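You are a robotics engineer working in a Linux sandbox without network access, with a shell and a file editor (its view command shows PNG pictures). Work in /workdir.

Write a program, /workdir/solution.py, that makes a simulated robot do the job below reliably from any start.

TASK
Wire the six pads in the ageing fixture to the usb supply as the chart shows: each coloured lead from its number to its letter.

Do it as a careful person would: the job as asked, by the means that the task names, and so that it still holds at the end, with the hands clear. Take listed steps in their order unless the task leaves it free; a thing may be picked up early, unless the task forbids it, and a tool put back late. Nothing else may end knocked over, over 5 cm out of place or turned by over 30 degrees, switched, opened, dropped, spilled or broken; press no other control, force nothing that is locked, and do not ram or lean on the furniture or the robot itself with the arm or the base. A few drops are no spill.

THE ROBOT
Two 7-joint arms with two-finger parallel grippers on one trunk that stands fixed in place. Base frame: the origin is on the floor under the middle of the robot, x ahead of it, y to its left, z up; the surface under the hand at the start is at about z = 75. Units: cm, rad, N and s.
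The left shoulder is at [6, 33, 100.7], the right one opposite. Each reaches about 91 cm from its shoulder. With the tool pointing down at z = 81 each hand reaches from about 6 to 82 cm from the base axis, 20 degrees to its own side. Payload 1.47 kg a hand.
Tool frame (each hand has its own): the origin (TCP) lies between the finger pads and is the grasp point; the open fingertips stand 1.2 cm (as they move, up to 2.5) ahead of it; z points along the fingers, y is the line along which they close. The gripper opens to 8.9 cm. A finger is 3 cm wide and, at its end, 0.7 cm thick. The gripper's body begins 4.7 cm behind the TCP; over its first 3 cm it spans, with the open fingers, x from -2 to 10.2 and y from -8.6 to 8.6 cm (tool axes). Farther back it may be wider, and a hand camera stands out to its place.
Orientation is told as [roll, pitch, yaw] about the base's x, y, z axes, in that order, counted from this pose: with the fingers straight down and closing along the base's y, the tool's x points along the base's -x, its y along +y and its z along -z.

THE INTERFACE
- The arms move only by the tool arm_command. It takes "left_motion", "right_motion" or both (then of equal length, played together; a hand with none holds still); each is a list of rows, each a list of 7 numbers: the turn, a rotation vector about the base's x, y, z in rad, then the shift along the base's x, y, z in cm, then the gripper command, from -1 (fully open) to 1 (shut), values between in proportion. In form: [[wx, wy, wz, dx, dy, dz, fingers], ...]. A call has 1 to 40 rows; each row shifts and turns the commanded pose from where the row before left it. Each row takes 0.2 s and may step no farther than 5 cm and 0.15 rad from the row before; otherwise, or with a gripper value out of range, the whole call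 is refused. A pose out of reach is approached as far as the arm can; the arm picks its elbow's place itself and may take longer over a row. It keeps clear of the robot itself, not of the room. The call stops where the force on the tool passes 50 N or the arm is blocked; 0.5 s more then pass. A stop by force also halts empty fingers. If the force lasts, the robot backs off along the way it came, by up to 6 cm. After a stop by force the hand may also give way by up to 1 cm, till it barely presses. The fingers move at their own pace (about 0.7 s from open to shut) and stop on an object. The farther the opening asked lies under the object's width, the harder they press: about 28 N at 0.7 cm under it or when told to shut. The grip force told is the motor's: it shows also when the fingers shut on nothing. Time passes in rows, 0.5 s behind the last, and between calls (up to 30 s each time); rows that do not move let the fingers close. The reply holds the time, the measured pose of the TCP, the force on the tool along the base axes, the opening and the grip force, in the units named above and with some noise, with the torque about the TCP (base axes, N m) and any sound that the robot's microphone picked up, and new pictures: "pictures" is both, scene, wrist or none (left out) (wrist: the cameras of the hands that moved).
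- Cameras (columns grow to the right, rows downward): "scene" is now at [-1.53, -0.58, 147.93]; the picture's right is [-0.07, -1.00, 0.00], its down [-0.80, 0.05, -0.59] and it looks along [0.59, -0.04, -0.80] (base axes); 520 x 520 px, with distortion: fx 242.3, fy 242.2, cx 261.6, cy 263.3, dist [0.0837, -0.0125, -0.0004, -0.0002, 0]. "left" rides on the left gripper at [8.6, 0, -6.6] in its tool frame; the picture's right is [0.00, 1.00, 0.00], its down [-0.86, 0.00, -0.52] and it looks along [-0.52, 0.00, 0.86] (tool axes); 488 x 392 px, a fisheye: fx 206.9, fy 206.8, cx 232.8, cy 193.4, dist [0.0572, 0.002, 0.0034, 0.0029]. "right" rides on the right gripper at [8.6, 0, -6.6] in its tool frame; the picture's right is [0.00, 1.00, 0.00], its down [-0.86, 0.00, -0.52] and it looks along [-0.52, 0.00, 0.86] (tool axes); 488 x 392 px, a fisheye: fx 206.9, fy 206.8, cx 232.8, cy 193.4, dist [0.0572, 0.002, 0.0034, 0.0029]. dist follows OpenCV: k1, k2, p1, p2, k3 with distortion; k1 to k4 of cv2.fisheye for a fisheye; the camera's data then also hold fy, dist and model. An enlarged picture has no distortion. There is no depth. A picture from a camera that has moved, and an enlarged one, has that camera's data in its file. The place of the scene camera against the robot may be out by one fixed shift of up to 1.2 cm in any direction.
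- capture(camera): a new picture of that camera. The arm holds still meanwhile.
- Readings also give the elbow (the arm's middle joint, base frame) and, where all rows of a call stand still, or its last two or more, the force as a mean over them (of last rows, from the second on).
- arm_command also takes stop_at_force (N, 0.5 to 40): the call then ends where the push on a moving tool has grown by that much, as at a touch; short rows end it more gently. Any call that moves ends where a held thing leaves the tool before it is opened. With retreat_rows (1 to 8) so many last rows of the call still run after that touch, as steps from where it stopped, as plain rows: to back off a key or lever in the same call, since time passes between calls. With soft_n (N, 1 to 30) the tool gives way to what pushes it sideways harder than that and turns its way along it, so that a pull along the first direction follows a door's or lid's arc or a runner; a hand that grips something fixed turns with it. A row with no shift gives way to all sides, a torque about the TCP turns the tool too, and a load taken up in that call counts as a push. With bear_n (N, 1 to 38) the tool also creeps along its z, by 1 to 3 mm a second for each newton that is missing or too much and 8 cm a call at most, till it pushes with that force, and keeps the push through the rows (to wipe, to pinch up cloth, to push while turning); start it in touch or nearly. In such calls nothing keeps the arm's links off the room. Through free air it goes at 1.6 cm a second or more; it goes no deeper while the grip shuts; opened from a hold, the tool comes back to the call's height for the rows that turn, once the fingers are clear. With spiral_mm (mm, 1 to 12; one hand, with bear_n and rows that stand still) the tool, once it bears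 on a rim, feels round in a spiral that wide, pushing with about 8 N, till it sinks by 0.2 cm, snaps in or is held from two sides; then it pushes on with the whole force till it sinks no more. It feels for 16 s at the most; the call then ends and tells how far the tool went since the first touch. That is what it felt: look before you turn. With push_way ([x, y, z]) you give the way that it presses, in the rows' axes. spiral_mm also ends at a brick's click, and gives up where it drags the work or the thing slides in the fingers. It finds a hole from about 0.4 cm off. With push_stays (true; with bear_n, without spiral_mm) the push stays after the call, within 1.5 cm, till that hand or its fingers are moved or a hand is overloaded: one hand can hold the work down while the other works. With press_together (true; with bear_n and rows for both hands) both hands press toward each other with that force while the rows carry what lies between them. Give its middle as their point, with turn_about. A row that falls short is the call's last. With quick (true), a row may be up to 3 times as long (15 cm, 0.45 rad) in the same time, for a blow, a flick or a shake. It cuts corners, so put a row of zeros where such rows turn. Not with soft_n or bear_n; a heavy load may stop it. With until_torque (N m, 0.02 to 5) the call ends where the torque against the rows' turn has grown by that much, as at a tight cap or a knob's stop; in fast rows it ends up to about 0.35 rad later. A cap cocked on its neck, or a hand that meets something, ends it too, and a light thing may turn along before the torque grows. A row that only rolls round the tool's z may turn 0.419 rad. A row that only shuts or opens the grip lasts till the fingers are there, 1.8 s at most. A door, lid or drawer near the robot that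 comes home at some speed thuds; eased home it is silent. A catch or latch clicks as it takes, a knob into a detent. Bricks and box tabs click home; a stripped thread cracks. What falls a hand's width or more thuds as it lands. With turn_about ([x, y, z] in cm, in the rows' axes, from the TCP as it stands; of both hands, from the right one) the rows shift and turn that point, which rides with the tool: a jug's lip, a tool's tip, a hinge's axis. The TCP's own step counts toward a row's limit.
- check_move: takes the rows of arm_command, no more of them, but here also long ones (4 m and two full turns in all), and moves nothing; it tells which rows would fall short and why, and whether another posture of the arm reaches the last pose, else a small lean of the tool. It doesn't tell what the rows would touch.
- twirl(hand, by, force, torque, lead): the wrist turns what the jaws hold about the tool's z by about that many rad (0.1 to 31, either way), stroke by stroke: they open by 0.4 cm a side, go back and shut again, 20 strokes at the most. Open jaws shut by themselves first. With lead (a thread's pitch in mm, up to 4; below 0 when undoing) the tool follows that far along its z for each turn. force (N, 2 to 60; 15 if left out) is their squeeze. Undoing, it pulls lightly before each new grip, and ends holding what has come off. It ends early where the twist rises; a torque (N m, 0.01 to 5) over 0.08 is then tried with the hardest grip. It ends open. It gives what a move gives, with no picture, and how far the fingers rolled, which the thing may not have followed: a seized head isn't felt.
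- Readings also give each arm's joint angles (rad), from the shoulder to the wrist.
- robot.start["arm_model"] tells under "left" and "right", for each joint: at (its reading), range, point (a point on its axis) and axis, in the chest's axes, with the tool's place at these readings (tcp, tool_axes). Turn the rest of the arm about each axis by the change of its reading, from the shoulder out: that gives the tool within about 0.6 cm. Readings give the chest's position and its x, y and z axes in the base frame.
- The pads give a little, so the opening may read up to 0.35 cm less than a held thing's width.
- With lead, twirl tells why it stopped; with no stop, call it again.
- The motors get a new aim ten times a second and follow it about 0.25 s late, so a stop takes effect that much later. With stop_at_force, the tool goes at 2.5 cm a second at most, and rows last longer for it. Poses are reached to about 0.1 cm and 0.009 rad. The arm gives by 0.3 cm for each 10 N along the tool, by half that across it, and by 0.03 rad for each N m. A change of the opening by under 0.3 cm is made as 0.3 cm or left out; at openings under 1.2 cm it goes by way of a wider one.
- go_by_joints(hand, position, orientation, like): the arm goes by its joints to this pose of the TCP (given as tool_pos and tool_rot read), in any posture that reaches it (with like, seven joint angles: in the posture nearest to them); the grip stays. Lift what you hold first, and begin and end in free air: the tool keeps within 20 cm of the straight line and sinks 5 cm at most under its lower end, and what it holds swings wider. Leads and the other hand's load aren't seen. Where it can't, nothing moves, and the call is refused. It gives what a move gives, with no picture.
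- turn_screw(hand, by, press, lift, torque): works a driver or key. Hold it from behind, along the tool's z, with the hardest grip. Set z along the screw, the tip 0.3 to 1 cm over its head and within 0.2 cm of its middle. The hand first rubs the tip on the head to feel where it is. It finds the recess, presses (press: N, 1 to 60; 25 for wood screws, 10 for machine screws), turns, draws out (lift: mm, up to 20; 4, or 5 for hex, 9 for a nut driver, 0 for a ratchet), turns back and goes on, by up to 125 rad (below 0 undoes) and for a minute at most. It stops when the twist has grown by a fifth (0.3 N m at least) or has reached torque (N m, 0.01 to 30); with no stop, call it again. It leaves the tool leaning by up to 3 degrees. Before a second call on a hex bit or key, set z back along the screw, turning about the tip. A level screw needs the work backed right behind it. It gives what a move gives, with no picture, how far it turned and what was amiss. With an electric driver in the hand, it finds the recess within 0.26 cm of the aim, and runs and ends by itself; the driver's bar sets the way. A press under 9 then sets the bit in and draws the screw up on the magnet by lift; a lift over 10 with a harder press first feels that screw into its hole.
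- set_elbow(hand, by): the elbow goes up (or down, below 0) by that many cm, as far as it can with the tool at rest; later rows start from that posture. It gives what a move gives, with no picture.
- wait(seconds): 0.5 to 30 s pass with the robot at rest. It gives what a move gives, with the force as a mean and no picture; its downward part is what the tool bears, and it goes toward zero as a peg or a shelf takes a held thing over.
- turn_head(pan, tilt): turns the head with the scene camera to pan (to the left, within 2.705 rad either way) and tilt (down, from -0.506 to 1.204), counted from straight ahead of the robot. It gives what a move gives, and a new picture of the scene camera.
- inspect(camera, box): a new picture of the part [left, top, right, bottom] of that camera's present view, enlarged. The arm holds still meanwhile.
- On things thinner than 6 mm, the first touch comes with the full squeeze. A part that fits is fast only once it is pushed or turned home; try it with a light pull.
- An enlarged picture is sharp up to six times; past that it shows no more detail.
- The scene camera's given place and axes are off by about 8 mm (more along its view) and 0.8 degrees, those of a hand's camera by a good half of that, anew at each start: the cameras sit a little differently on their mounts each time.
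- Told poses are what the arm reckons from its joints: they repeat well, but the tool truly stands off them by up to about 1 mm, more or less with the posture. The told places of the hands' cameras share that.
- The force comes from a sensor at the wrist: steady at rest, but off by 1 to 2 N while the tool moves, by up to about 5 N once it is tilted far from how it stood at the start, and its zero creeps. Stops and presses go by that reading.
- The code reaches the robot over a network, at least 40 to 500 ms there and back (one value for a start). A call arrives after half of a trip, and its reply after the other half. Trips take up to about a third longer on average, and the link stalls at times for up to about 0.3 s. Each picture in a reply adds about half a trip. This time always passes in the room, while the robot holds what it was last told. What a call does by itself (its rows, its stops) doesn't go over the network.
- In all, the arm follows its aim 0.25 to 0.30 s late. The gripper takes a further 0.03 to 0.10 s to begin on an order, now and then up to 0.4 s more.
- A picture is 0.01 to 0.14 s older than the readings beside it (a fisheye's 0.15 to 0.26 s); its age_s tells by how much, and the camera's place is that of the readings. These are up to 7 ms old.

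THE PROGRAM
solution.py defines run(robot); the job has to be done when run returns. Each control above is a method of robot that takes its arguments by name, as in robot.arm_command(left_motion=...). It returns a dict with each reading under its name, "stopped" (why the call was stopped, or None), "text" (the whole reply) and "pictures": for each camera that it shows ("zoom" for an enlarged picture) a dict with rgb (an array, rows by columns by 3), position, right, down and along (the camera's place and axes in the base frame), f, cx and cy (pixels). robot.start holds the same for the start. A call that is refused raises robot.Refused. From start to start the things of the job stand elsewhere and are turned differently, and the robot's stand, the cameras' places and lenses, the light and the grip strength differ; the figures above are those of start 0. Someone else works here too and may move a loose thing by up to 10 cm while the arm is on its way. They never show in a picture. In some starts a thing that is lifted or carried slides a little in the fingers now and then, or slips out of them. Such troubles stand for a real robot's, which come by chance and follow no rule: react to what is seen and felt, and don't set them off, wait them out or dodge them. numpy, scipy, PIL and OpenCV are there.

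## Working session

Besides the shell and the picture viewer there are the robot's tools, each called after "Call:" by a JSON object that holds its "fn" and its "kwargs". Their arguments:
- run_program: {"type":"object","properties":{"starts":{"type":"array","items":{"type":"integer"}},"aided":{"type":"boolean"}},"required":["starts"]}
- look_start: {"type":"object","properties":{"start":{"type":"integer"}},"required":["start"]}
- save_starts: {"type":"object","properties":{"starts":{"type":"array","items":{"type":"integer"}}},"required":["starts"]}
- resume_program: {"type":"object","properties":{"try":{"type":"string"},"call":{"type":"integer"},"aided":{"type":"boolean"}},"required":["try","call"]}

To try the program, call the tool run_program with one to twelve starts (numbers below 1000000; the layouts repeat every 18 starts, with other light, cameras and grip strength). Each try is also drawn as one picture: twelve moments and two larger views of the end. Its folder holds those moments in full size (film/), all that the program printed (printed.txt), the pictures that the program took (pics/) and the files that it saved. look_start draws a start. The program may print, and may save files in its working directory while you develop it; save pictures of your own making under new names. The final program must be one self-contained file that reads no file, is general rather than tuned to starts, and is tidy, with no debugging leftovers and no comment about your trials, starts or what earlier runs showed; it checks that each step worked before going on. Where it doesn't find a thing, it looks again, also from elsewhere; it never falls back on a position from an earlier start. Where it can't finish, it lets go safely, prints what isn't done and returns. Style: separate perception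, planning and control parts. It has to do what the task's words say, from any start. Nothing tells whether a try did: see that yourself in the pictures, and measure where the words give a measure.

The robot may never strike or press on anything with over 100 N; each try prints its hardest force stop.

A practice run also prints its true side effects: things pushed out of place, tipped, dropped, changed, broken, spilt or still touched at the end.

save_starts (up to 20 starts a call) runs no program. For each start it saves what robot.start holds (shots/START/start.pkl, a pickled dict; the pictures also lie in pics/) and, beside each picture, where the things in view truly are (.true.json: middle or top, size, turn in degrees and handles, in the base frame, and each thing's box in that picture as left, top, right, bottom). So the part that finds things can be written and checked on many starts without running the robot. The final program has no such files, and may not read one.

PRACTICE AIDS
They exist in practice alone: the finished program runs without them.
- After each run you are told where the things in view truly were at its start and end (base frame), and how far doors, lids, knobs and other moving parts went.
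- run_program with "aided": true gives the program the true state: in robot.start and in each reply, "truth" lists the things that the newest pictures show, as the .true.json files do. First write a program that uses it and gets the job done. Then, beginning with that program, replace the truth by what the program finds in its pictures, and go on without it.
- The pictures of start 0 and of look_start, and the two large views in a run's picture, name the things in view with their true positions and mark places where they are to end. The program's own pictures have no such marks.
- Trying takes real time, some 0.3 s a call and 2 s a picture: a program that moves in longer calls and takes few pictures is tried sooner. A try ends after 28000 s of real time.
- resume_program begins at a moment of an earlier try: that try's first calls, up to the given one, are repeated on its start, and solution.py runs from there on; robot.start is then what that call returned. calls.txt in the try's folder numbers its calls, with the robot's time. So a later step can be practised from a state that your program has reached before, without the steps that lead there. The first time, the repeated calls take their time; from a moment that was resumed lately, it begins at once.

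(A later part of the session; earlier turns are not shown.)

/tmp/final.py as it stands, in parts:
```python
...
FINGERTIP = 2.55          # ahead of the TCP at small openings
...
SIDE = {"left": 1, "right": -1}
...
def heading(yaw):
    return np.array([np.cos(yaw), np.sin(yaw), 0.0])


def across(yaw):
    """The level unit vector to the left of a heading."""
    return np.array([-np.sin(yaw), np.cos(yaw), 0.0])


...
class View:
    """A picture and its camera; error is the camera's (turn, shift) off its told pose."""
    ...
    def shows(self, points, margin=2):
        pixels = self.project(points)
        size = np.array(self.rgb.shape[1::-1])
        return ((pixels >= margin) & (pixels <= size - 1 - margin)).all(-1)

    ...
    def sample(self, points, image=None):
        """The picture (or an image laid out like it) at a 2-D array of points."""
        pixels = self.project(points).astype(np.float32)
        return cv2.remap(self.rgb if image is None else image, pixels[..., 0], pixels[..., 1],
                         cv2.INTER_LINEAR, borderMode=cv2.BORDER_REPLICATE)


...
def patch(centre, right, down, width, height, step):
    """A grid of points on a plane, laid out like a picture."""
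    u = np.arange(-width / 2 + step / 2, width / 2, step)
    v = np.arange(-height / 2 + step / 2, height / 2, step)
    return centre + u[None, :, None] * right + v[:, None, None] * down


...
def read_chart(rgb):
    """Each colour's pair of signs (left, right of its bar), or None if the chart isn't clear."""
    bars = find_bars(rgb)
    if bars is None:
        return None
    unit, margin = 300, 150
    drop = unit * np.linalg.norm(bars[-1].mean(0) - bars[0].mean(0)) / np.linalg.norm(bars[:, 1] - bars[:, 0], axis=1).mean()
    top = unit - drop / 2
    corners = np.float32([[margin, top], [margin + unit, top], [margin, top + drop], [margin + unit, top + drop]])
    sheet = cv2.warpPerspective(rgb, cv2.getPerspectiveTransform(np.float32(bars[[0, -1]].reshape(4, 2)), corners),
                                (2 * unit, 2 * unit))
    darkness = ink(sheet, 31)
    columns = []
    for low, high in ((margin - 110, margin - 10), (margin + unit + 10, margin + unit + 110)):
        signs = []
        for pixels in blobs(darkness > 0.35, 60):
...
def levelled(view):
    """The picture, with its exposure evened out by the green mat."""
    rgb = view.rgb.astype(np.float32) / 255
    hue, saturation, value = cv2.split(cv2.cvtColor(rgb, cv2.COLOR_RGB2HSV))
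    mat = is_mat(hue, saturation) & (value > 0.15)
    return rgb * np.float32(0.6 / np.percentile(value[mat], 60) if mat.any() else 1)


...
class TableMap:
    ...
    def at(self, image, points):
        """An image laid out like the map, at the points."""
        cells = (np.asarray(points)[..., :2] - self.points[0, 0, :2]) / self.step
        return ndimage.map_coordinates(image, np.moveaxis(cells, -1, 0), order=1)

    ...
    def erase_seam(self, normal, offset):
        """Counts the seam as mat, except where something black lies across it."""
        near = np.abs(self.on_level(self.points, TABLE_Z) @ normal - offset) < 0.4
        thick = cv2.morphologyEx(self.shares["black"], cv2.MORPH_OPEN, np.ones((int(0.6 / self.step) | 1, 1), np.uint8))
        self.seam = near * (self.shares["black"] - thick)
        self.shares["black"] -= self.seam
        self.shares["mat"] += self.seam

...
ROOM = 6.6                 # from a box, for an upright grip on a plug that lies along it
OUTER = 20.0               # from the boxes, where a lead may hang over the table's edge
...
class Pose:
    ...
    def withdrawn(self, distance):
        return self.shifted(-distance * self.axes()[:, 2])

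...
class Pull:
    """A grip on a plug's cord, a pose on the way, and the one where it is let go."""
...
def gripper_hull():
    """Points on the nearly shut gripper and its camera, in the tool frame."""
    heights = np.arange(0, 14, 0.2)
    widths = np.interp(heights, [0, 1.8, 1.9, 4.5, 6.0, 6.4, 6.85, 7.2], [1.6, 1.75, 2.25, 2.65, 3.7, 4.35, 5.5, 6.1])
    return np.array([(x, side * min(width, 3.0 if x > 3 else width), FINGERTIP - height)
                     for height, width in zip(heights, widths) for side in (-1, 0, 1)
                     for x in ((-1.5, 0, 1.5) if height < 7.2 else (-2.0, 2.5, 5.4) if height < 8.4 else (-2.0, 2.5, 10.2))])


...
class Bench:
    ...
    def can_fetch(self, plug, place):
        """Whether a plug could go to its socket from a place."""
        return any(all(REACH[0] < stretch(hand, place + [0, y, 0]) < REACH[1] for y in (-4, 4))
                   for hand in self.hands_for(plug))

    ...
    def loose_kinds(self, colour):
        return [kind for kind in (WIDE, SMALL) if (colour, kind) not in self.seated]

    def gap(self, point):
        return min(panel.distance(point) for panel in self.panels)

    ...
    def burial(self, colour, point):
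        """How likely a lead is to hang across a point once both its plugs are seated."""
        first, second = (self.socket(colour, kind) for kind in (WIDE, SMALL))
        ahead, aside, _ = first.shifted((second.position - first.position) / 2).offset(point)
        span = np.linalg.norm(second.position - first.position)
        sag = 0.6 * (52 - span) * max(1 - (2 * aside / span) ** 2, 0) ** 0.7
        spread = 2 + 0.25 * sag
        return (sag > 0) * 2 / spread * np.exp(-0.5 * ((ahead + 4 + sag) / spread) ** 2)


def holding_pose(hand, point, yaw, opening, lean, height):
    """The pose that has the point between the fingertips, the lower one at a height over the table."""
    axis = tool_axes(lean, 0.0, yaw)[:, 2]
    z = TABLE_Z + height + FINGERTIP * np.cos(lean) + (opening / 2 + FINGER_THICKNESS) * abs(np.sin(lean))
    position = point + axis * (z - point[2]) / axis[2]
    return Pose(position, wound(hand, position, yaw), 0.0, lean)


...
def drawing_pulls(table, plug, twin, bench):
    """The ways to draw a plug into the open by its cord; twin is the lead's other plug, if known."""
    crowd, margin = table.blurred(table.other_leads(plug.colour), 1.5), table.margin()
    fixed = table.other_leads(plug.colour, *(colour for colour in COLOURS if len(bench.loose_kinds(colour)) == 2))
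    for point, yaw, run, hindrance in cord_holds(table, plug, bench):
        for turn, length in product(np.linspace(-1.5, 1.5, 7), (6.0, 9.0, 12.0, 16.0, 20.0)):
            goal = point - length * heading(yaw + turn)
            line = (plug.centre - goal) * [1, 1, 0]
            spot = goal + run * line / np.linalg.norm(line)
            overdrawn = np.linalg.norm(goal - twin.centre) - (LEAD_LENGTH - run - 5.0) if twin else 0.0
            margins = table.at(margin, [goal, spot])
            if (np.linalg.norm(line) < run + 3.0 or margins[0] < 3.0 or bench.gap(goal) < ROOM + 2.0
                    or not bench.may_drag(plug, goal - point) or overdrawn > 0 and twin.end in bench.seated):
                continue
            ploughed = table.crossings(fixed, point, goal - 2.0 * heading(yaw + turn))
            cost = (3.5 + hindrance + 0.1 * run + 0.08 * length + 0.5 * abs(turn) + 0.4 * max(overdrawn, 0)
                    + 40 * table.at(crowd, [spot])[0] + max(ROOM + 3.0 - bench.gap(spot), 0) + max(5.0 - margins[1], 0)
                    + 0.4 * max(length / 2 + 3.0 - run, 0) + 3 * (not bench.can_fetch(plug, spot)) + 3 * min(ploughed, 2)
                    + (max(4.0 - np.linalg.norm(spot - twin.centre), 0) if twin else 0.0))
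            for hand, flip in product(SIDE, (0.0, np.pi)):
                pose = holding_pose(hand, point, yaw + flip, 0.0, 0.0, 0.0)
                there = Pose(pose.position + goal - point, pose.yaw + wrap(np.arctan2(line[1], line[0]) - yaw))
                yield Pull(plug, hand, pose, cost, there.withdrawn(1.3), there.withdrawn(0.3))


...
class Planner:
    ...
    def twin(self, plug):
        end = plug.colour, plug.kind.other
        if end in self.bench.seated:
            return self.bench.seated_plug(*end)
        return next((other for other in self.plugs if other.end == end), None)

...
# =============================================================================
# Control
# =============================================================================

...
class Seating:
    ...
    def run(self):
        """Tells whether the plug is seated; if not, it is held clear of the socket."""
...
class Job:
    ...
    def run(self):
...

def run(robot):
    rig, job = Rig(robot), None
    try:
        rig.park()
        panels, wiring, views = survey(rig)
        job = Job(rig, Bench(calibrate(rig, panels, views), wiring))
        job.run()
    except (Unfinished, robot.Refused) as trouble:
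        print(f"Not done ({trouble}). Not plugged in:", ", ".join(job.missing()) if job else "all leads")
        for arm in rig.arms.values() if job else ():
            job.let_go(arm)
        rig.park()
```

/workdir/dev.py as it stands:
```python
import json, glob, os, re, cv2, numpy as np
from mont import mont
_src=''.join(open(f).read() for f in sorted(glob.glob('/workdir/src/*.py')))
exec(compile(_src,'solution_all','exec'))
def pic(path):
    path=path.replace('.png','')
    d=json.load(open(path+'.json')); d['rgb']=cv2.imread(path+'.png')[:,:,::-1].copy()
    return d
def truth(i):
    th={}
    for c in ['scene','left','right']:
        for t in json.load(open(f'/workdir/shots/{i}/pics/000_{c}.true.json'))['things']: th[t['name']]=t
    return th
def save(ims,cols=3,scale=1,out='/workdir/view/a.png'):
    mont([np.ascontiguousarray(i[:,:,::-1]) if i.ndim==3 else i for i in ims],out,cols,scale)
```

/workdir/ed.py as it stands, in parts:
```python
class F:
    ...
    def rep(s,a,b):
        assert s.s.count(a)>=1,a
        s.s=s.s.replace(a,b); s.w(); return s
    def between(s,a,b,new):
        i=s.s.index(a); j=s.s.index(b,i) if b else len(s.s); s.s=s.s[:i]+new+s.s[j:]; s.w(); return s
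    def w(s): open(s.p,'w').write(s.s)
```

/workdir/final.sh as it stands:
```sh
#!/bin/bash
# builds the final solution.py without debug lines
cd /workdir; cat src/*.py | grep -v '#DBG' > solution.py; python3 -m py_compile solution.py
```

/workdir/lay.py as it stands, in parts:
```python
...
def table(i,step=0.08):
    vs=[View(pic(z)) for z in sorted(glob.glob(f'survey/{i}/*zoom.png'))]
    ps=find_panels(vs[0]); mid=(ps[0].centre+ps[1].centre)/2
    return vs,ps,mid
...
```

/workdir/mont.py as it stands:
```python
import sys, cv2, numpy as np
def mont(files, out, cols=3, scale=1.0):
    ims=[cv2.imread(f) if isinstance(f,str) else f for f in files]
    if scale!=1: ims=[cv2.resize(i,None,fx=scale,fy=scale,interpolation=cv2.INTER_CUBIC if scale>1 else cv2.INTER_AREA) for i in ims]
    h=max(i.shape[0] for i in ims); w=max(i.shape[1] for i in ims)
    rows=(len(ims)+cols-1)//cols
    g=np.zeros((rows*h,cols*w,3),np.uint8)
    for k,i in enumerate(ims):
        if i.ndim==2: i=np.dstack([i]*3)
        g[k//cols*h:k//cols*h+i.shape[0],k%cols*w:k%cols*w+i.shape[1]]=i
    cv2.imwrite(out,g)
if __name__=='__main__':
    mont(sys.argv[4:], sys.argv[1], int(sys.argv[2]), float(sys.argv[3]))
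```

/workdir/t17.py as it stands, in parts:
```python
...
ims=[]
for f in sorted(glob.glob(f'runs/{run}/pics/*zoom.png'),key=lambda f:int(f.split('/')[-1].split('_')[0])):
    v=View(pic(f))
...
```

```bash
cd /workdir && python3 - <<'E'
from ed import F
H=lambda t:'# '+'='*77+'\n# '+t+'\n# '+'='*77+'\n'
f=F('src/20_bench.py')
f.rep('''    drop = unit * np.linalg.norm(bars[-1].mean(0) - bars[0].mean(0)) / np.linalg.norm(bars[:, 1] - bars[:, 0], axis=1).mean()
''','''    length = np.linalg.norm(bars[:, 1] - bars[:, 0], axis=1).mean()
    drop = unit * np.linalg.norm(bars[-1].mean(0) - bars[0].mean(0)) / length
''')
f=F('src/30_plugs.py')
f.rep('''        thick = cv2.morphologyEx(self.shares["black"], cv2.MORPH_OPEN, np.ones((int(0.6 / self.step) | 1, 1), np.uint8))
''','''        crosswise = np.ones((int(0.6 / self.step) | 1, 1), np.uint8)
        thick = cv2.morphologyEx(self.shares["black"], cv2.MORPH_OPEN, crosswise)
''')
f=F('src/40_plan.py')
f.s=f.s.lstrip('\n'); f.w()
f.rep('''    return np.array([(x, side * min(width, 3.0 if x > 3 else width), FINGERTIP - height)
                     for height, width in zip(heights, widths) for side in (-1, 0, 1)
                     for x in ((-1.5, 0, 1.5) if height < 7.2 else (-2.0, 2.5, 5.4) if height < 8.4 else (-2.0, 2.5, 10.2))])
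''','''    depths = [(-1.5, 0, 1.5) if height < 7.2 else (-2.0, 2.5, 5.4 if height < 8.4 else 10.2) for height in heights]
    return np.array([(x, side * min(width, 3.0 if x > 3 else width), FINGERTIP - height)
                     for height, width, xs in zip(heights, widths, depths) for side in (-1, 0, 1) for x in xs])
''')
f.rep('''        return (0.6 * ramp''' if False else '''        return (sag > 0) * 2 / spread''','''        return (sag > 0) * 2 / spread''')
f=F('src/50_control.py')
f.rep('# Control\n','# Control: the arms and the cameras\n')
f=F('src/60_survey.py')
f.s=H('Control: the survey of the bench')+'\n'+f.s.lstrip('\n'); f.w()
f=F('src/70_job.py')
f.s=H('Control: wiring the leads')+'\n'+f.s.lstrip('\n'); f.w()
f.rep('''def run(robot):
''','''def run(robot):
    """Surveys the bench and wires the leads; tells what is left if that can't be finished."""
''')
f.rep('''        job.run()
''','''        job.run()
        print("All leads are plugged in.")
''')
E
cat src/*.py | grep -v '#DBG' > /tmp/final.py; python3 lint.py /tmp/final.py; awk 'length>120{print NR": "$0}' /tmp/final.py; grep -n -B3 -A4 '^# Control\|^# Planning' /tmp/final.py | cut -c1-60
```

```text
no doc heading; no doc wrap; no doc box_corners; no doc grey; no doc ramp; no doc is_mat; no doc in_reach; no doc cheapest; 
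undefined []
long [(905, 121), (1112, 121)] lines 1992
triple blanks []
905:         return len(self.loose_kinds(plug.colour)) < 2 or self.gap(plug.centre + way) < OUTER or way @ self.forward > -0.5
1112:                     + 0.4 * max(length / 2 + 3.0 - run, 0) + 3 * (not bench.can_fetch(plug, spot)) + 3 * min(ploughed, 2)
734-
735-
736-# ======================================================
737:# Planning
738-# ======================================================
739-
740-REACH = (30.0, 70.0)       # of the wrist from the shoul
741-LEAD_SPAN = 40.0           # how far a plug may be laid 
--
1283-
1284-
1285-# =====================================================
1286:# Control: the arms and the cameras
1287-# =====================================================
1288-
1289-STIFFNESS = np.array([[25.0, 0.0, -9.5], [0.0, 13.0, 0.
1290-
--
1454-
1455-
1456-# =====================================================
1457:# Control: the survey of the bench
1458-# =====================================================
1459-
1460-class Unfinished(Exception):
1461-    """The job can't go on."""
--
1556-            return measured[0]
1557-    raise Unfinished("the sockets could not be measured
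1558-# =====================================================
1559:# Control: wiring the leads
1560-# =====================================================
1561-
1562-MOST_ACTIONS = 160
1563-
```

```bash
cd /workdir && python3 - <<'E'
from ed import F
f=F('src/60_survey.py'); f.s=f.s.rstrip('\n')+'\n\n\n'; f.w()
f=F('src/40_plan.py')
f.rep('''        return len(self.loose_kinds(plug.colour)) < 2 or self.gap(plug.centre + way) < OUTER or way @ self.forward > -0.5
''','''        anchored = len(self.loose_kinds(plug.colour)) < 2
        return anchored or self.gap(plug.centre + way) < OUTER or way @ self.forward > -0.5
''')
f.between('''            cost = (3.5 + hindrance + 0.1 * run''','''            for hand, flip in product(SIDE, (0.0, np.pi)):
                pose = holding_pose(hand, point, yaw + flip, 0.0, 0.0, 0.0)
                there''','''            effort = 3.5 + hindrance + 0.1 * run + 0.08 * length + 0.5 * abs(turn)
            risk = 0.4 * max(overdrawn, 0) + 0.4 * max(length / 2 + 3.0 - run, 0) + 3 * min(ploughed, 2)
            bad_spot = (40 * table.at(crowd, [spot])[0] + max(ROOM + 3.0 - bench.gap(spot), 0)
                        + max(5.0 - margins[1], 0) + 3 * (not bench.can_fetch(plug, spot))
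                        + (max(4.0 - np.linalg.norm(spot - twin.centre), 0) if twin else 0.0))
''')
f.rep('''                yield Pull(plug, hand, pose, cost, there.withdrawn(1.3), there.withdrawn(0.3))''','''                yield Pull(plug, hand, pose, effort + risk + bad_spot, there.withdrawn(1.3), there.withdrawn(0.3))''')
E
cat src/*.py | grep -v '#DBG' > /tmp/final.py; python3 lint.py /tmp/final.py; cat t13.py; python3 - <<'E'
import glob,numpy as np
def load(d):
    g={'__name__':'m'}; import sys,types; m=types.ModuleType('m'); sys.modules['m']=m
    exec(''.join(open(f).read() for f in sorted(glob.glob(d+'/*.py'))),m.__dict__); return m.__dict__
a,b=load('/workdir/src'),load('/workdir/src_034'); print(np.array_equal(a['HULL'],b['HULL']))
E
```

```text
no doc heading; no doc wrap; no doc box_corners; no doc grey; no doc ramp; no doc is_mat; no doc in_reach; no doc cheapest; 
undefined []
long [] lines 1996
triple blanks []
# plans on recorded overviews: t13.py RUN:idx[:end] ...
from t11 import *
exec(open('dbg.py').read())
ims=[]
for a in sys.argv[1:]:
    m,b,plugs=scene(a); im=canvas(m); t=time.time()
    for c,k in b.seated:
        if (c,k.other) not in b.seated and (c,k.other) not in [p.end for p in plugs]:
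            l=m.lost_plug(b.seated_plug(c,k)); plugs+=[l]*bool(l)
    P=Planner(m,plugs,b,defaultdict(list)); g=P.next_action(); print(a[4:],'%.1fs'%(time.time()-t),re.sub(r'\[.*\]','',describe(g)) if g else None)
    for p in plugs:
        q=P.action(p)
        if isinstance(q,Pull):
            cv2.arrowedLine(im,px(m,q.pose.position),px(m,q.goal.position),(255,255,255),2,tipLength=0.1); cv2.line(im,px(m,q.pose.position),px(m,p.centre),(255,0,255),1)
        if isinstance(q,Sweep): s=q.pose.withdrawn(-FINGERTIP).position; cv2.arrowedLine(im,px(m,s),px(m,s+q.way),(255,255,0),2)
        cv2.putText(im[::-1,::-1].copy(),'',(0,0),0,1,0)
    im=done(im,a,500)
    for p in plugs:
        q=P.action(p); x,y=px(m,p.centre); k=500/(m.rgb.shape[1]-300)
        cv2.putText(im,'%s%.0f'%(type(q).__name__[0] if not isinstance(q,Grip) else q.purpose[0],q.cost if q else 0),(int((m.rgb.shape[1]-x-150)*k)+6,int((m.rgb.shape[0]-y-20)*k)-4),0,0.4,(255,255,255),1)
    ims.append(im)
save(ims,3,1)
True
```

```bash
cd /workdir && ./final.sh && python3 lint.py solution.py && grep -n -i "dbg\|TIME_CAP\|pickle\|open(\|log(" solution.py; tail -32 solution.py; rm -rf src_035; cp -r src src_035; cp solution.py final_035.py; md5sum solution.py
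```

```text
no doc heading; no doc wrap; no doc box_corners; no doc grey; no doc ramp; no doc is_mat; no doc in_reach; no doc cheapest; 
undefined []
long [] lines 1996
triple blanks []
                if self.unexplained_pops <= 0:
                    return
                self.press_all_again()
                continue
            planner = Planner(table, self.find_plugs(table), bench, self.tries)
            action = planner.next_action()
            idle = 0 if action else idle + 1
            if idle == 3:
                raise Unfinished("no way was found to get at a plug")
            if action:
                self.perform(action, planner)
        raise Unfinished("too many tries were needed")

    def missing(self):
        return [f"the {colour} lead's {kind.name} plug" for colour, kind in self.bench.wiring
                if (colour, kind) not in self.bench.seated]


def run(robot):
    """Surveys the bench and wires the leads; tells what is left if that can't be finished."""
    rig, job = Rig(robot), None
    try:
        rig.park()
        panels, wiring, views = survey(rig)
        job = Job(rig, Bench(calibrate(rig, panels, views), wiring))
        job.run()
        print("All leads are plugged in.")
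    except (Unfinished, robot.Refused) as trouble:
        print(f"Not done ({trouble}). Not plugged in:", ", ".join(job.missing()) if job else "all leads")
        for arm in rig.arms.values() if job else ():
            job.let_go(arm)
        rig.park()
6b8afc69cb02f0bf4e132f7cac51a98b  solution.py
```

Call:
{"fn": "run_program", "kwargs": {"starts": [1008,2017,3008,4017,5008,6017,7008,8017,9008,10017,11008,12017]}}

```text
start 1008: the program ran to its end; ended at 893 s after 463 calls; force stops 0; side effects: none; picture: runs/035_start1008/film.png
truly, at the start (base frame, cm): red test lead middle [50.3, 7.9, 75.2]; wide red plug middle [52.2, -7.4, 75.4], turned -168.0 degrees; small red plug middle [56.3, -6.5, 75.4], turned -168.0 degrees; yellow test lead middle [35.1, -20.0, 75.2]; wide yellow plug middle [37.8, -4.8, 75.4], turned -18.0 degrees; small yellow plug middle [41.8, -6.1, 75.4], turned -18.0 degrees; blue test lead middle [57.2, -34.3, 75.2]; wide blue plug middle [54.6, -19.9, 75.4], turned 18.0 degrees; small blue plug middle [58.6, -18.5, 75.4], turned 18.0 degrees; white test lead middle [53.9, 22.0, 75.2]; wide white plug middle [54.0, 6.5, 75.4], turned -172.0 degrees; small white plug middle [58.2, 7.1, 75.4], turned -172.0 degrees; black test lead middle [37.7, 21.1, 75.2]; wide black plug middle [39.7, 5.7, 75.4], turned -165.0 degrees; small black plug middle [43.8, 6.8, 75.4], turned -165.0 degrees; orange test lead middle [40.1, -28.9, 75.2]
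truly, at the end (base frame, cm): red test lead middle [55.4, 2.4, 76.6]; wide red plug middle [62.1, 21.8, 79.2], turned -90.0 degrees; small red plug middle [62.1, -15.7, 79.2], turned -90.0 degrees; yellow test lead middle [51.1, 0.2, 77.0]; wide yellow plug middle [62.1, 17.3, 79.2], turned -90.0 degrees; small yellow plug middle [62.1, -11.2, 79.2], turned -91.0 degrees; blue test lead middle [55.5, -8.1, 76.6]; wide blue plug middle [62.1, 12.8, 79.2], turned -90.0 degrees; small blue plug middle [62.1, -24.7, 79.2], turned -90.0 degrees; white test lead middle [58.9, -1.9, 76.5]; wide white plug middle [62.1, 8.3, 79.2], turned -90.0 degrees; small white plug middle [62.1, -20.2, 79.1], turned -92.0 degrees; black test lead middle [50.9, -14.8, 77.4]; wide black plug middle [62.1, 3.8, 79.2], turned -90.0 degrees; small black plug middle [62.1, -33.7, 79.2], turned -91.0 degrees; orange test lead middle [51.6, -17.0, 76.5]
All leads are plugged in.

start 2017: the program ran to its end; ended at 1047 s after 531 calls; force stops 0; side effects: none; picture: runs/035_start2017/film.png
truly, at the start (base frame, cm): red test lead middle [54.8, 1.9, 75.3]; wide red plug middle [52.6, -13.7, 75.4], turned -179.0 degrees; small red plug middle [56.9, -13.2, 75.4], turned 179.0 degrees; yellow test lead middle [39.3, -34.4, 75.2]; wide yellow plug middle [36.4, -19.2, 75.4], turned 3.0 degrees; small yellow plug middle [40.6, -18.9, 75.4], turned 3.0 degrees; blue test lead middle [55.3, -35.9, 75.3]; wide blue plug middle [55.9, -20.3, 75.4], turned -11.0 degrees; small blue plug middle [60.2, -21.3, 75.4], turned -11.0 degrees; white test lead middle [58.4, 9.2, 75.3]; wide white plug middle [54.7, -5.8, 75.4], turned 171.0 degrees; small white plug middle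 [58.9, -6.3, 75.4], turned 175.0 degrees; black test lead middle [54.1, 6.3, 75.4]; wide black plug middle [42.7, -5.3, 75.4], turned 144.0 degrees; small black plug middle [47.4, -6.8, 75.5], turned 140.0 degrees; orange test lead middle [53.3, -43.1, 75.3]
truly, at the end (base frame, cm): red test lead middle [56.3, -7.8, 77.6]; wide red plug middle [62.1, 11.8, 79.2], turned -89.0 degrees; small red plug middle [62.1, -25.7, 79.2], turned -90.0 degrees; yellow test lead middle [51.1, -7.0, 77.4]; wide yellow plug middle [62.1, 7.3, 79.2], turned 90.0 degrees; small yellow plug middle [62.1, -21.2, 79.2], turned -90.0 degrees; blue test lead middle [53.7, -17.3, 77.3]; wide blue plug middle [62.1, 2.8, 79.2], turned -90.0 degrees; small blue plug middle [62.1, -34.7, 79.2], turned -90.0 degrees; white test lead middle [58.0, -12.1, 76.5]; wide white plug middle [62.1, -1.7, 79.2], turned -89.0 degrees; small white plug middle [62.1, -30.1, 79.1], turned -93.0 degrees; black test lead middle [56.1, -20.8, 77.9]; wide black plug middle [62.1, -6.3, 79.2], turned -87.0 degrees; small black plug middle [62.1, -43.7, 79.2], turned -90.0 degrees; orange test lead middle [54.8, -26.6, 77.1]
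All leads are plugged in.

start 3008: the program ran to its end; ended at 1060 s after 534 calls; force stops 0; side effects: none; picture: runs/035_start3008/film.png
truly, at the start (base frame, cm): red test lead middle [52.7, 21.9, 75.4]; wide red plug middle [45.5, 7.9, 75.4], turned 160.0 degrees; small red plug middle [49.6, 7.1, 75.4], turned 160.0 degrees; yellow test lead middle [41.6, -23.8, 75.2]; wide yellow plug middle [39.0, -8.5, 75.4], turned 2.0 degrees; small yellow plug middle [43.2, -8.4, 75.4], turned 2.0 degrees; blue test lead middle [56.3, -26.4, 75.2]; wide blue plug middle [56.2, -10.6, 75.4], turned -23.0 degrees; small blue plug middle [60.1, -12.2, 75.4], turned -23.0 degrees; white test lead middle [56.2, 18.2, 75.2]; wide white plug middle [55.7, 3.1, 75.4], turned 178.0 degrees; small white plug middle [59.9, 2.9, 75.4], turned -173.0 degrees; black test lead middle [40.8, 23.5, 75.2]; wide black plug middle [35.6, 8.9, 75.4], turned 168.0 degrees; small black plug middle [39.7, 8.1, 75.4], turned 168.0 degrees; orange test lead middle [50.8, -32.4, 75.2]
truly, at the end (base frame, cm): red test lead middle [55.6, -0.6, 77.1]; wide red plug middle [62.1, 16.8, 79.2], turned -89.0 degrees; small red plug middle [62.1, -20.7, 79.2], turned 90.0 degrees; yellow test lead middle [53.5, -6.8, 76.9]; wide yellow plug middle [62.1, 12.3, 79.2], turned -89.0 degrees; small yellow plug middle [62.1, -16.2, 79.2], turned -90.0 degrees; blue test lead middle [55.0, -11.6, 76.7]; wide blue plug middle [62.1, 7.8, 79.2], turned -90.0 degrees; small blue plug middle [62.1, -29.7, 79.2], turned -90.0 degrees; white test lead middle [56.5, -9.5, 76.3]; wide white plug middle [62.1, 3.3, 79.2], turned -90.0 degrees; small white plug middle [62.1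, -25.2, 79.2], turned -90.0 degrees; black test lead middle [50.9, -19.5, 77.1]; wide black plug middle [62.1, -1.2, 79.2], turned -90.0 degrees; small black plug middle [62.1, -38.7, 79.2], turned 90.0 degrees; orange test lead middle [52.3, -18.3, 77.8]
All leads are plugged in.

start 4017: the program ran to its end; ended at 942 s after 481 calls; force stops 0; side effects: none; picture: runs/035_start4017/film.png
truly, at the start (base frame, cm): red test lead middle [34.7, 18.9, 75.3]; wide red plug middle [41.4, 5.4, 75.4], turned -146.0 degrees; small red plug middle [44.9, 7.7, 75.4], turned -146.0 degrees; yellow test lead middle [39.3, -29.7, 75.2]; wide yellow plug middle [32.1, -16.0, 75.4], turned 20.0 degrees; small yellow plug middle [36.1, -14.6, 75.4], turned 20.0 degrees; blue test lead middle [52.7, -21.6, 75.2]; wide blue plug middle [50.8, -6.9, 75.4], turned 13.0 degrees; small blue plug middle [54.9, -5.9, 75.4], turned 13.0 degrees; white test lead middle [54.7, 22.5, 75.2]; wide white plug middle [51.9, 7.3, 75.4], turned 177.0 degrees; small white plug middle [56.1, 7.1, 75.4], turned 177.0 degrees; black test lead middle [43.9, 28.2, 75.2]; wide black plug middle [33.9, 16.4, 75.4], turned 147.0 degrees; small black plug middle [37.4, 14.1, 75.4], turned 147.0 degrees; orange test lead middle [38.2, -22.5, 75.3]
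truly, at the end (base frame, cm): red test lead middle [51.5, 1.9, 78.3]; wide red plug middle [57.0, 21.4, 79.2], turned -79.0 degrees; small red plug middle [57.1, -15.7, 79.2], turned -90.0 degrees; yellow test lead middle [43.8, 2.6, 76.7]; wide yellow plug middle [57.1, 17.3, 79.1], turned -90.0 degrees; small yellow plug middle [57.1, -11.2, 79.2], turned -90.0 degrees; blue test lead middle [50.4, -6.3, 76.4]; wide blue plug middle [57.1, 12.8, 79.2], turned -89.0 degrees; small blue plug middle [57.1, -24.7, 79.2], turned -91.0 degrees; white test lead middle [52.4, -3.9, 76.9]; wide white plug middle [57.1, 8.3, 79.3], turned -91.0 degrees; small white plug middle [57.1, -20.2, 79.2], turned -90.0 degrees; black test lead middle [46.8, -13.4, 77.0]; wide black plug middle [57.1, 3.8, 79.2], turned -90.0 degrees; small black plug middle [57.1, -33.7, 79.2], turned -90.0 degrees; orange test lead middle [48.9, -15.2, 76.8]
All leads are plugged in.

start 5008: the program ran to its end; ended at 1088 s after 508 calls; force stops 0; side effects: none; picture: runs/035_start5008/film.png
truly, at the start (base frame, cm): red test lead middle [40.9, 29.9, 75.2]; wide red plug middle [37.8, 14.8, 75.4], turned 176.0 degrees; small red plug middle [42.0, 14.5, 75.4], turned 176.0 degrees; yellow test lead middle [36.9, -33.7, 75.2]; wide yellow plug middle [26.8, -22.0, 75.4], turned 33.0 degrees; small yellow plug middle [30.4, -19.7, 75.4], turned 33.0 degrees; blue test lead middle [48.1, -34.9, 75.2]; wide blue plug middle [43.8, -20.0, 75.4], turned 8.0 degrees; small blue plug middle [48.0, -19.4, 75.4], turned 8.0 degrees; white test lead middle [48.1, 28.4, 75.2]; wide white plug middle [46.0, 14.1, 75.4], turned 161.0 degrees; small white plug middle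 [50.0, 12.7, 75.4], turned 161.0 degrees; black test lead middle [32.8, 16.4, 75.2]; wide black plug middle [29.2, 1.3, 75.4], turned 174.0 degrees; small black plug middle [33.4, 0.9, 75.4], turned 174.0 degrees; orange test lead middle [45.4, -27.1, 75.3]
truly, at the end (base frame, cm): red test lead middle [47.0, 4.1, 77.4]; wide red plug middle [52.1, 21.8, 79.2], turned -90.0 degrees; small red plug middle [52.1, -15.7, 79.2], turned 90.0 degrees; yellow test lead middle [38.8, 2.5, 76.8]; wide yellow plug middle [52.1, 17.3, 79.2], turned -90.0 degrees; small yellow plug middle [52.1, -11.2, 79.2], turned -90.0 degrees; blue test lead middle [46.0, -6.2, 78.1]; wide blue plug middle [52.1, 12.7, 79.2], turned -90.0 degrees; small blue plug middle [52.1, -24.7, 79.2], turned -91.0 degrees; white test lead middle [47.8, -7.0, 76.6]; wide white plug middle [52.1, 8.3, 79.2], turned -90.0 degrees; small white plug middle [52.1, -20.3, 79.2], turned -89.0 degrees; black test lead middle [41.1, -14.5, 76.9]; wide black plug middle [52.1, 3.8, 79.2], turned -90.0 degrees; small black plug middle [52.1, -33.7, 79.2], turned 90.0 degrees; orange test lead middle [45.9, -15.7, 76.8]
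All leads are plugged in.

start 6017: the program ran to its end; ended at 905 s after 480 calls; force stops 0; side effects: none; picture: runs/035_start6017/film.png
truly, at the start (base frame, cm): red test lead middle [40.0, 21.8, 75.3]; wide red plug middle [41.2, 6.6, 75.6], turned -169.0 degrees; small red plug middle [45.1, 7.0, 75.5], turned -167.0 degrees; yellow test lead middle [32.7, -20.2, 75.2]; wide yellow plug middle [36.2, -5.2, 75.4], turned -20.0 degrees; small yellow plug middle [40.1, -6.6, 75.4], turned -19.0 degrees; blue test lead middle [51.5, -30.2, 75.2]; wide blue plug middle [49.7, -14.8, 75.4], turned -1.0 degrees; small blue plug middle [53.9, -14.9, 75.4], turned -1.0 degrees; white test lead middle [53.0, 18.4, 75.3]; wide white plug middle [51.6, 3.7, 75.4], turned 168.0 degrees; small white plug middle [55.7, 2.8, 75.4], turned 168.0 degrees; black test lead middle [42.4, 15.2, 75.3]; wide black plug middle [32.1, 3.7, 75.4], turned 146.0 degrees; small black plug middle [35.6, 1.3, 75.4], turned 146.0 degrees; orange test lead middle [33.4, -27.9, 75.3]
truly, at the end (base frame, cm): red test lead middle [50.6, 2.8, 77.5]; wide red plug middle [57.1, 21.7, 79.2], turned -89.0 degrees; small red plug middle [57.1, -15.8, 79.2], turned -90.0 degrees; yellow test lead middle [43.7, 2.6, 77.0]; wide yellow plug middle [57.1, 17.3, 79.2], turned -90.0 degrees; small yellow plug middle [57.1, -11.2, 79.2], turned -90.0 degrees; blue test lead middle [51.7, -8.8, 76.6]; wide blue plug middle [57.1, 12.8, 79.2], turned -90.0 degrees; small blue plug middle [57.1, -24.7, 79.2], turned -90.0 degrees; white test lead middle [51.9, -3.9, 76.5]; wide white plug middle [57.1, 8.3, 79.2], turned -90.0 degrees; small white plug middle [57.1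, -20.3, 79.2], turned -90.0 degrees; black test lead middle [47.8, -12.1, 77.6]; wide black plug middle [57.1, 3.8, 79.2], turned -90.0 degrees; small black plug middle [57.1, -33.8, 79.2], turned 90.0 degrees; orange test lead middle [46.4, -15.2, 77.8]
All leads are plugged in.

start 7008: the program ran to its end; ended at 975 s after 486 calls; force stops 0; side effects: none; picture: runs/035_start7008/film.png
truly, at the start (base frame, cm): red test lead middle [37.2, 34.8, 75.2]; wide red plug middle [39.4, 19.6, 75.4], turned -173.0 degrees; small red plug middle [43.3, 20.7, 75.4], turned -164.0 degrees; yellow test lead middle [36.2, -11.2, 75.2]; wide yellow plug middle [32.6, 2.5, 75.4], turned 28.0 degrees; small yellow plug middle [36.3, 4.5, 75.4], turned 28.0 degrees; blue test lead middle [52.6, -13.3, 75.2]; wide blue plug middle [50.9, 1.4, 75.4], turned 13.0 degrees; small blue plug middle [55.0, 2.3, 75.4], turned 13.0 degrees; white test lead middle [51.7, 26.5, 75.2]; wide white plug middle [50.1, 11.1, 75.4], turned -178.0 degrees; small white plug middle [54.3, 11.2, 75.4], turned -178.0 degrees; black test lead middle [34.4, 29.1, 75.3]; wide black plug middle [30.9, 13.8, 75.4], turned 174.0 degrees; small black plug middle [34.8, 13.8, 75.4], turned 178.0 degrees; orange test lead middle [40.9, -19.2, 75.2]
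truly, at the end (base frame, cm): red test lead middle [46.4, 12.9, 76.9]; wide red plug middle [57.1, 31.8, 79.2], turned -89.0 degrees; small red plug middle [57.1, -5.8, 79.2], turned 90.0 degrees; yellow test lead middle [43.8, 13.5, 76.7]; wide yellow plug middle [57.1, 27.3, 79.2], turned -90.0 degrees; small yellow plug middle [57.1, -1.2, 79.2], turned -90.0 degrees; blue test lead middle [47.3, 2.7, 76.5]; wide blue plug middle [57.1, 22.8, 79.2], turned -90.0 degrees; small blue plug middle [57.1, -14.8, 79.2], turned -90.0 degrees; white test lead middle [51.6, 5.9, 76.5]; wide white plug middle [57.1, 18.3, 79.1], turned -90.0 degrees; small white plug middle [57.1, -10.3, 79.2], turned -90.0 degrees; black test lead middle [46.2, -5.1, 77.1]; wide black plug middle [57.1, 13.8, 79.2], turned -90.0 degrees; small black plug middle [57.1, -23.7, 79.2], turned 90.0 degrees; orange test lead middle [48.7, -8.1, 76.5]
All leads are plugged in.

start 8017: the program ran to its end; ended at 1170 s after 518 calls; force stops 0; side effects: none; picture: runs/035_start8017/film.png
truly, at the start (base frame, cm): red test lead middle [43.9, 16.8, 75.4]; wide red plug middle [39.2, 2.3, 75.4], turned 170.0 degrees; small red plug middle [43.3, 1.6, 75.4], turned 170.0 degrees; yellow test lead middle [29.2, -23.5, 75.2]; wide yellow plug middle [25.4, -8.5, 75.4], turned 6.0 degrees; small yellow plug middle [29.6, -8.0, 75.4], turned 6.0 degrees; blue test lead middle [41.8, -24.9, 75.2]; wide blue plug middle [44.6, -9.7, 75.4], turned -18.0 degrees; small blue plug middle [48.6, -11.0, 75.4], turned -18.0 degrees; white test lead middle [38.2, 25.1, 75.3]; wide white plug middle [43.9, 10.8, 75.4], turned -156.0 degrees; small white plug middle [47.6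, 12.8, 75.4], turned -153.0 degrees; black test lead middle [32.3, 30.1, 75.3]; wide black plug middle [26.7, 16.0, 75.4], turned 169.0 degrees; small black plug middle [30.5, 14.4, 75.4], turned 167.0 degrees; orange test lead middle [39.7, -23.5, 75.4]
truly, at the end (base frame, cm): red test lead middle [43.6, 7.6, 78.0]; wide red plug middle [52.1, 26.8, 79.2], turned -89.0 degrees; small red plug middle [52.1, -10.7, 79.2], turned -90.0 degrees; yellow test lead middle [39.5, 4.9, 77.0]; wide yellow plug middle [52.1, 22.3, 79.2], turned -90.0 degrees; small yellow plug middle [52.1, -6.2, 79.2], turned -90.0 degrees; blue test lead middle [41.6, -0.4, 77.5]; wide blue plug middle [52.1, 17.8, 79.2], turned -90.0 degrees; small blue plug middle [52.1, -19.7, 79.2], turned -91.0 degrees; white test lead middle [43.7, 2.8, 78.0]; wide white plug middle [52.1, 13.3, 79.2], turned -90.0 degrees; small white plug middle [52.1, -15.2, 79.2], turned -90.0 degrees; black test lead middle [41.9, -7.4, 78.3]; wide black plug middle [52.1, 8.8, 79.2], turned -90.0 degrees; small black plug middle [52.1, -28.7, 79.2], turned -90.0 degrees; orange test lead middle [42.8, -12.7, 76.5]
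All leads are plugged in.

start 9008: the program ran to its end; ended at 919 s after 486 calls; force stops 0; side effects: none; picture: runs/035_start9008/film.png
truly, at the start (base frame, cm): red test lead middle [54.3, 18.0, 75.3]; wide red plug middle [51.0, 3.4, 75.4], turned 169.0 degrees; small red plug middle [55.1, 2.5, 75.4], turned 169.0 degrees; yellow test lead middle [28.2, -18.6, 74.9]; wide yellow plug middle [32.6, -3.8, 75.4], turned -24.0 degrees; small yellow plug middle [36.5, -5.5, 75.4], turned -24.0 degrees; blue test lead middle [54.9, -24.9, 75.2]; wide blue plug middle [49.5, -10.4, 75.4], turned 12.0 degrees; small blue plug middle [53.6, -9.5, 75.4], turned 12.0 degrees; white test lead middle [49.2, 34.3, 75.2]; wide white plug middle [49.2, 18.8, 75.4], turned -172.0 degrees; small white plug middle [53.4, 19.4, 75.4], turned -172.0 degrees; black test lead middle [40.6, 28.4, 75.2]; wide black plug middle [34.7, 14.1, 75.4], turned 166.0 degrees; small black plug middle [38.8, 13.0, 75.4], turned 166.0 degrees; orange test lead middle [45.0, -17.9, 75.2]
truly, at the end (base frame, cm): red test lead middle [52.2, 12.8, 77.4]; wide red plug middle [57.1, 31.7, 79.2], turned -89.0 degrees; small red plug middle [57.1, -5.7, 79.2], turned -90.0 degrees; yellow test lead middle [43.8, 12.8, 76.9]; wide yellow plug middle [57.1, 27.3, 79.2], turned -90.0 degrees; small yellow plug middle [57.1, -1.2, 79.2], turned -90.0 degrees; blue test lead middle [48.8, 4.4, 76.7]; wide blue plug middle [57.1, 22.8, 79.2], turned -90.0 degrees; small blue plug middle [57.1, -14.7, 79.2], turned -90.0 degrees; white test lead middle [50.7, 7.1, 77.7]; wide white plug middle [57.1, 18.3, 79.2], turned -90.0 degrees; small white plug middle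 [57.1, -10.2, 79.2], turned -90.0 degrees; black test lead middle [47.1, -2.5, 76.8]; wide black plug middle [57.1, 13.8, 79.2], turned -90.0 degrees; small black plug middle [57.1, -23.7, 79.2], turned 90.0 degrees; orange test lead middle [51.0, -5.8, 76.9]
All leads are plugged in.

start 10017: the program ran to its end; ended at 907 s after 437 calls; force stops 0; side effects: none; picture: runs/035_start10017/film.png
truly, at the start (base frame, cm): red test lead middle [41.9, 28.4, 75.2]; wide red plug middle [37.8, 13.5, 75.4], turned 172.0 degrees; small red plug middle [41.9, 12.9, 75.4], turned 172.0 degrees; yellow test lead middle [23.3, -21.3, 75.0]; wide yellow plug middle [27.1, -6.4, 75.4], turned -22.0 degrees; small yellow plug middle [31.0, -7.9, 75.4], turned -22.0 degrees; blue test lead middle [49.4, -30.9, 75.2]; wide blue plug middle [44.4, -16.3, 75.4], turned 11.0 degrees; small blue plug middle [48.6, -15.5, 75.4], turned 11.0 degrees; white test lead middle [47.7, 24.9, 75.2]; wide white plug middle [45.6, 9.6, 75.4], turned 180.0 degrees; small white plug middle [49.8, 9.5, 75.4], turned 180.0 degrees; black test lead middle [28.7, 26.3, 75.2]; wide black plug middle [25.6, 11.1, 75.4], turned 176.0 degrees; small black plug middle [29.8, 10.8, 75.4], turned 176.0 degrees; orange test lead middle [34.4, -34.1, 75.2]
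truly, at the end (base frame, cm): red test lead middle [47.3, 3.9, 77.0]; wide red plug middle [52.1, 21.8, 79.2], turned -90.0 degrees; small red plug middle [52.1, -15.7, 79.2], turned 90.0 degrees; yellow test lead middle [38.8, 2.8, 76.7]; wide yellow plug middle [52.1, 17.3, 79.2], turned -90.0 degrees; small yellow plug middle [52.1, -11.2, 79.2], turned -90.0 degrees; blue test lead middle [47.4, -8.8, 76.6]; wide blue plug middle [52.1, 12.8, 79.1], turned -90.0 degrees; small blue plug middle [52.1, -24.7, 79.2], turned -92.0 degrees; white test lead middle [48.9, -1.7, 76.7]; wide white plug middle [52.1, 8.3, 79.2], turned -90.0 degrees; small white plug middle [52.1, -20.2, 79.2], turned -90.0 degrees; black test lead middle [43.1, -14.8, 77.0]; wide black plug middle [52.1, 3.7, 79.2], turned -90.0 degrees; small black plug middle [52.1, -33.7, 79.2], turned -90.0 degrees; orange test lead middle [43.3, -18.2, 76.3]
All leads are plugged in.

start 11008: the program ran to its end; ended at 1133 s after 513 calls; force stops 0; side effects: none; picture: runs/035_start11008/film.png
truly, at the start (base frame, cm): red test lead middle [44.6, 13.8, 75.2]; wide red plug middle [45.1, -1.4, 75.4], turned -172.0 degrees; small red plug middle [49.3, -1.1, 75.4], turned -172.0 degrees; yellow test lead middle [32.5, -25.5, 75.0]; wide yellow plug middle [35.4, -10.4, 75.4], turned -19.0 degrees; small yellow plug middle [39.4, -11.6, 75.4], turned -19.0 degrees; blue test lead middle [57.8, -19.0, 75.2]; wide blue plug middle [55.8, -4.6, 75.4], turned 16.0 degrees; small blue plug middle [59.8, -3.4, 75.4], turned 16.0 degrees; white test lead middle [56.0, 28.5, 75.2]; wide white plug middle [54.6, 13.1, 75.4], turned -177.0 degrees; small white plug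 middle [58.8, 13.3, 75.4], turned -177.0 degrees; black test lead middle [36.7, 22.0, 75.2]; wide black plug middle [35.9, 6.3, 75.4], turned 175.0 degrees; small black plug middle [40.0, 7.2, 75.4], turned -177.0 degrees; orange test lead middle [33.7, -15.4, 75.0]
truly, at the end (base frame, cm): red test lead middle [55.2, 8.7, 76.9]; wide red plug middle [62.1, 26.8, 79.2], turned -90.0 degrees; small red plug middle [62.1, -10.8, 79.2], turned -90.0 degrees; yellow test lead middle [48.8, 7.8, 76.7]; wide yellow plug middle [62.1, 22.2, 79.2], turned -89.0 degrees; small yellow plug middle [62.1, -6.2, 79.2], turned -90.0 degrees; blue test lead middle [55.5, -1.1, 77.1]; wide blue plug middle [62.1, 17.8, 79.2], turned -89.0 degrees; small blue plug middle [62.1, -19.8, 79.2], turned -90.0 degrees; white test lead middle [58.3, 1.5, 76.5]; wide white plug middle [62.1, 13.3, 79.2], turned -90.0 degrees; small white plug middle [62.1, -15.3, 79.2], turned -91.0 degrees; black test lead middle [51.5, -11.2, 77.8]; wide black plug middle [62.0, 8.5, 79.2], turned -82.0 degrees; small black plug middle [62.1, -28.8, 79.2], turned 90.0 degrees; orange test lead middle [48.7, -10.4, 77.1]
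All leads are plugged in.

start 12017: the program ran to its end; ended at 820 s after 415 calls; force stops 0; side effects: none; picture: runs/035_start12017/film.png
truly, at the start (base frame, cm): red test lead middle [37.2, 25.6, 75.2]; wide red plug middle [41.3, 10.8, 75.4], turned -157.0 degrees; small red plug middle [45.2, 12.4, 75.4], turned -157.0 degrees; yellow test lead middle [33.6, -13.9, 75.2]; wide yellow plug middle [30.2, 1.2, 75.4], turned 6.0 degrees; small yellow plug middle [34.4, 1.5, 75.4], turned 5.0 degrees; blue test lead middle [52.1, -17.0, 75.2]; wide blue plug middle [48.9, -2.7, 75.4], turned 20.0 degrees; small blue plug middle [52.8, -1.2, 75.4], turned 20.0 degrees; white test lead middle [49.1, 21.4, 75.2]; wide white plug middle [49.5, 5.9, 75.4], turned -171.0 degrees; small white plug middle [53.6, 6.5, 75.4], turned -171.0 degrees; black test lead middle [25.2, 25.1, 71.9]; wide black plug middle [31.2, 11.9, 75.5], turned -146.0 degrees; small black plug middle [34.5, 14.4, 75.5], turned -144.0 degrees; orange test lead middle [36.4, -21.7, 75.3]
truly, at the end (base frame, cm): red test lead middle [51.1, 7.8, 76.4]; wide red plug middle [57.1, 26.8, 79.2], turned -90.0 degrees; small red plug middle [57.1, -10.7, 79.2], turned -90.0 degrees; yellow test lead middle [46.4, 2.6, 76.8]; wide yellow plug middle [57.1, 22.3, 79.2], turned -90.0 degrees; small yellow plug middle [57.1, -6.2, 79.2], turned -90.0 degrees; blue test lead middle [51.2, -1.0, 77.0]; wide blue plug middle [57.1, 17.8, 79.2], turned -90.0 degrees; small blue plug middle [57.1, -19.7, 79.2], turned -90.0 degrees; white test lead middle [52.6, 1.9, 76.5]; wide white plug middle [57.1, 13.3, 79.2], turned -90.0 degrees; small white plug middle [57.1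, -15.2, 79.2], turned -92.0 degrees; black test lead middle [49.3, -9.6, 77.6]; wide black plug middle [57.1, 8.8, 79.2], turned -89.0 degrees; small black plug middle [57.1, -28.7, 79.2], turned -90.0 degrees; orange test lead middle [47.9, -12.6, 76.4]
All leads are plugged in.
```

```bash
cd /workdir; cat > endz.py <<'E'
# endz.py RUN:x:y ... : last overview, ortho crop round the boxes
import sys,glob
from dev import *
ims=[]
for a in sys.argv[1:]:
    run,x,y=a.split(':'); p=np.array([float(x)-5,float(y),77.5])
    fs=sorted(glob.glob(f'runs/{run}/pics/*zoom.png'),key=lambda f:int(f.split('/')[-1].split('_')[0]))[-2:]
    P=patch(p,-across(0.),-heading(0.),66,26,0.09); out=np.zeros(P.shape,np.uint8)
    for f in fs:
        v=View(pic(f)); m=v.shows(P); out[m]=np.clip(v.sample(P,levelled(v))[m]*255,0,255)
    cv2.putText(out,run[4:],(4,280),0,0.5,(255,255,0),1); ims.append(out)
save(ims,2,1)
E
python3 endz.py 035_start4017:57:-6 035_start11008:62:-1 032_start93:57:-6 032_start85:67:-16 034_start107:57:-1 032_start89:57:-1; tail -3 runs/035_start4017/calls.txt | cut -c1-200; grep -c . runs/035_start4017/calls.txt
```

```text
479 941.6 s arm_command
480 941.8 s inspect
481 942.0 s inspect
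481
```

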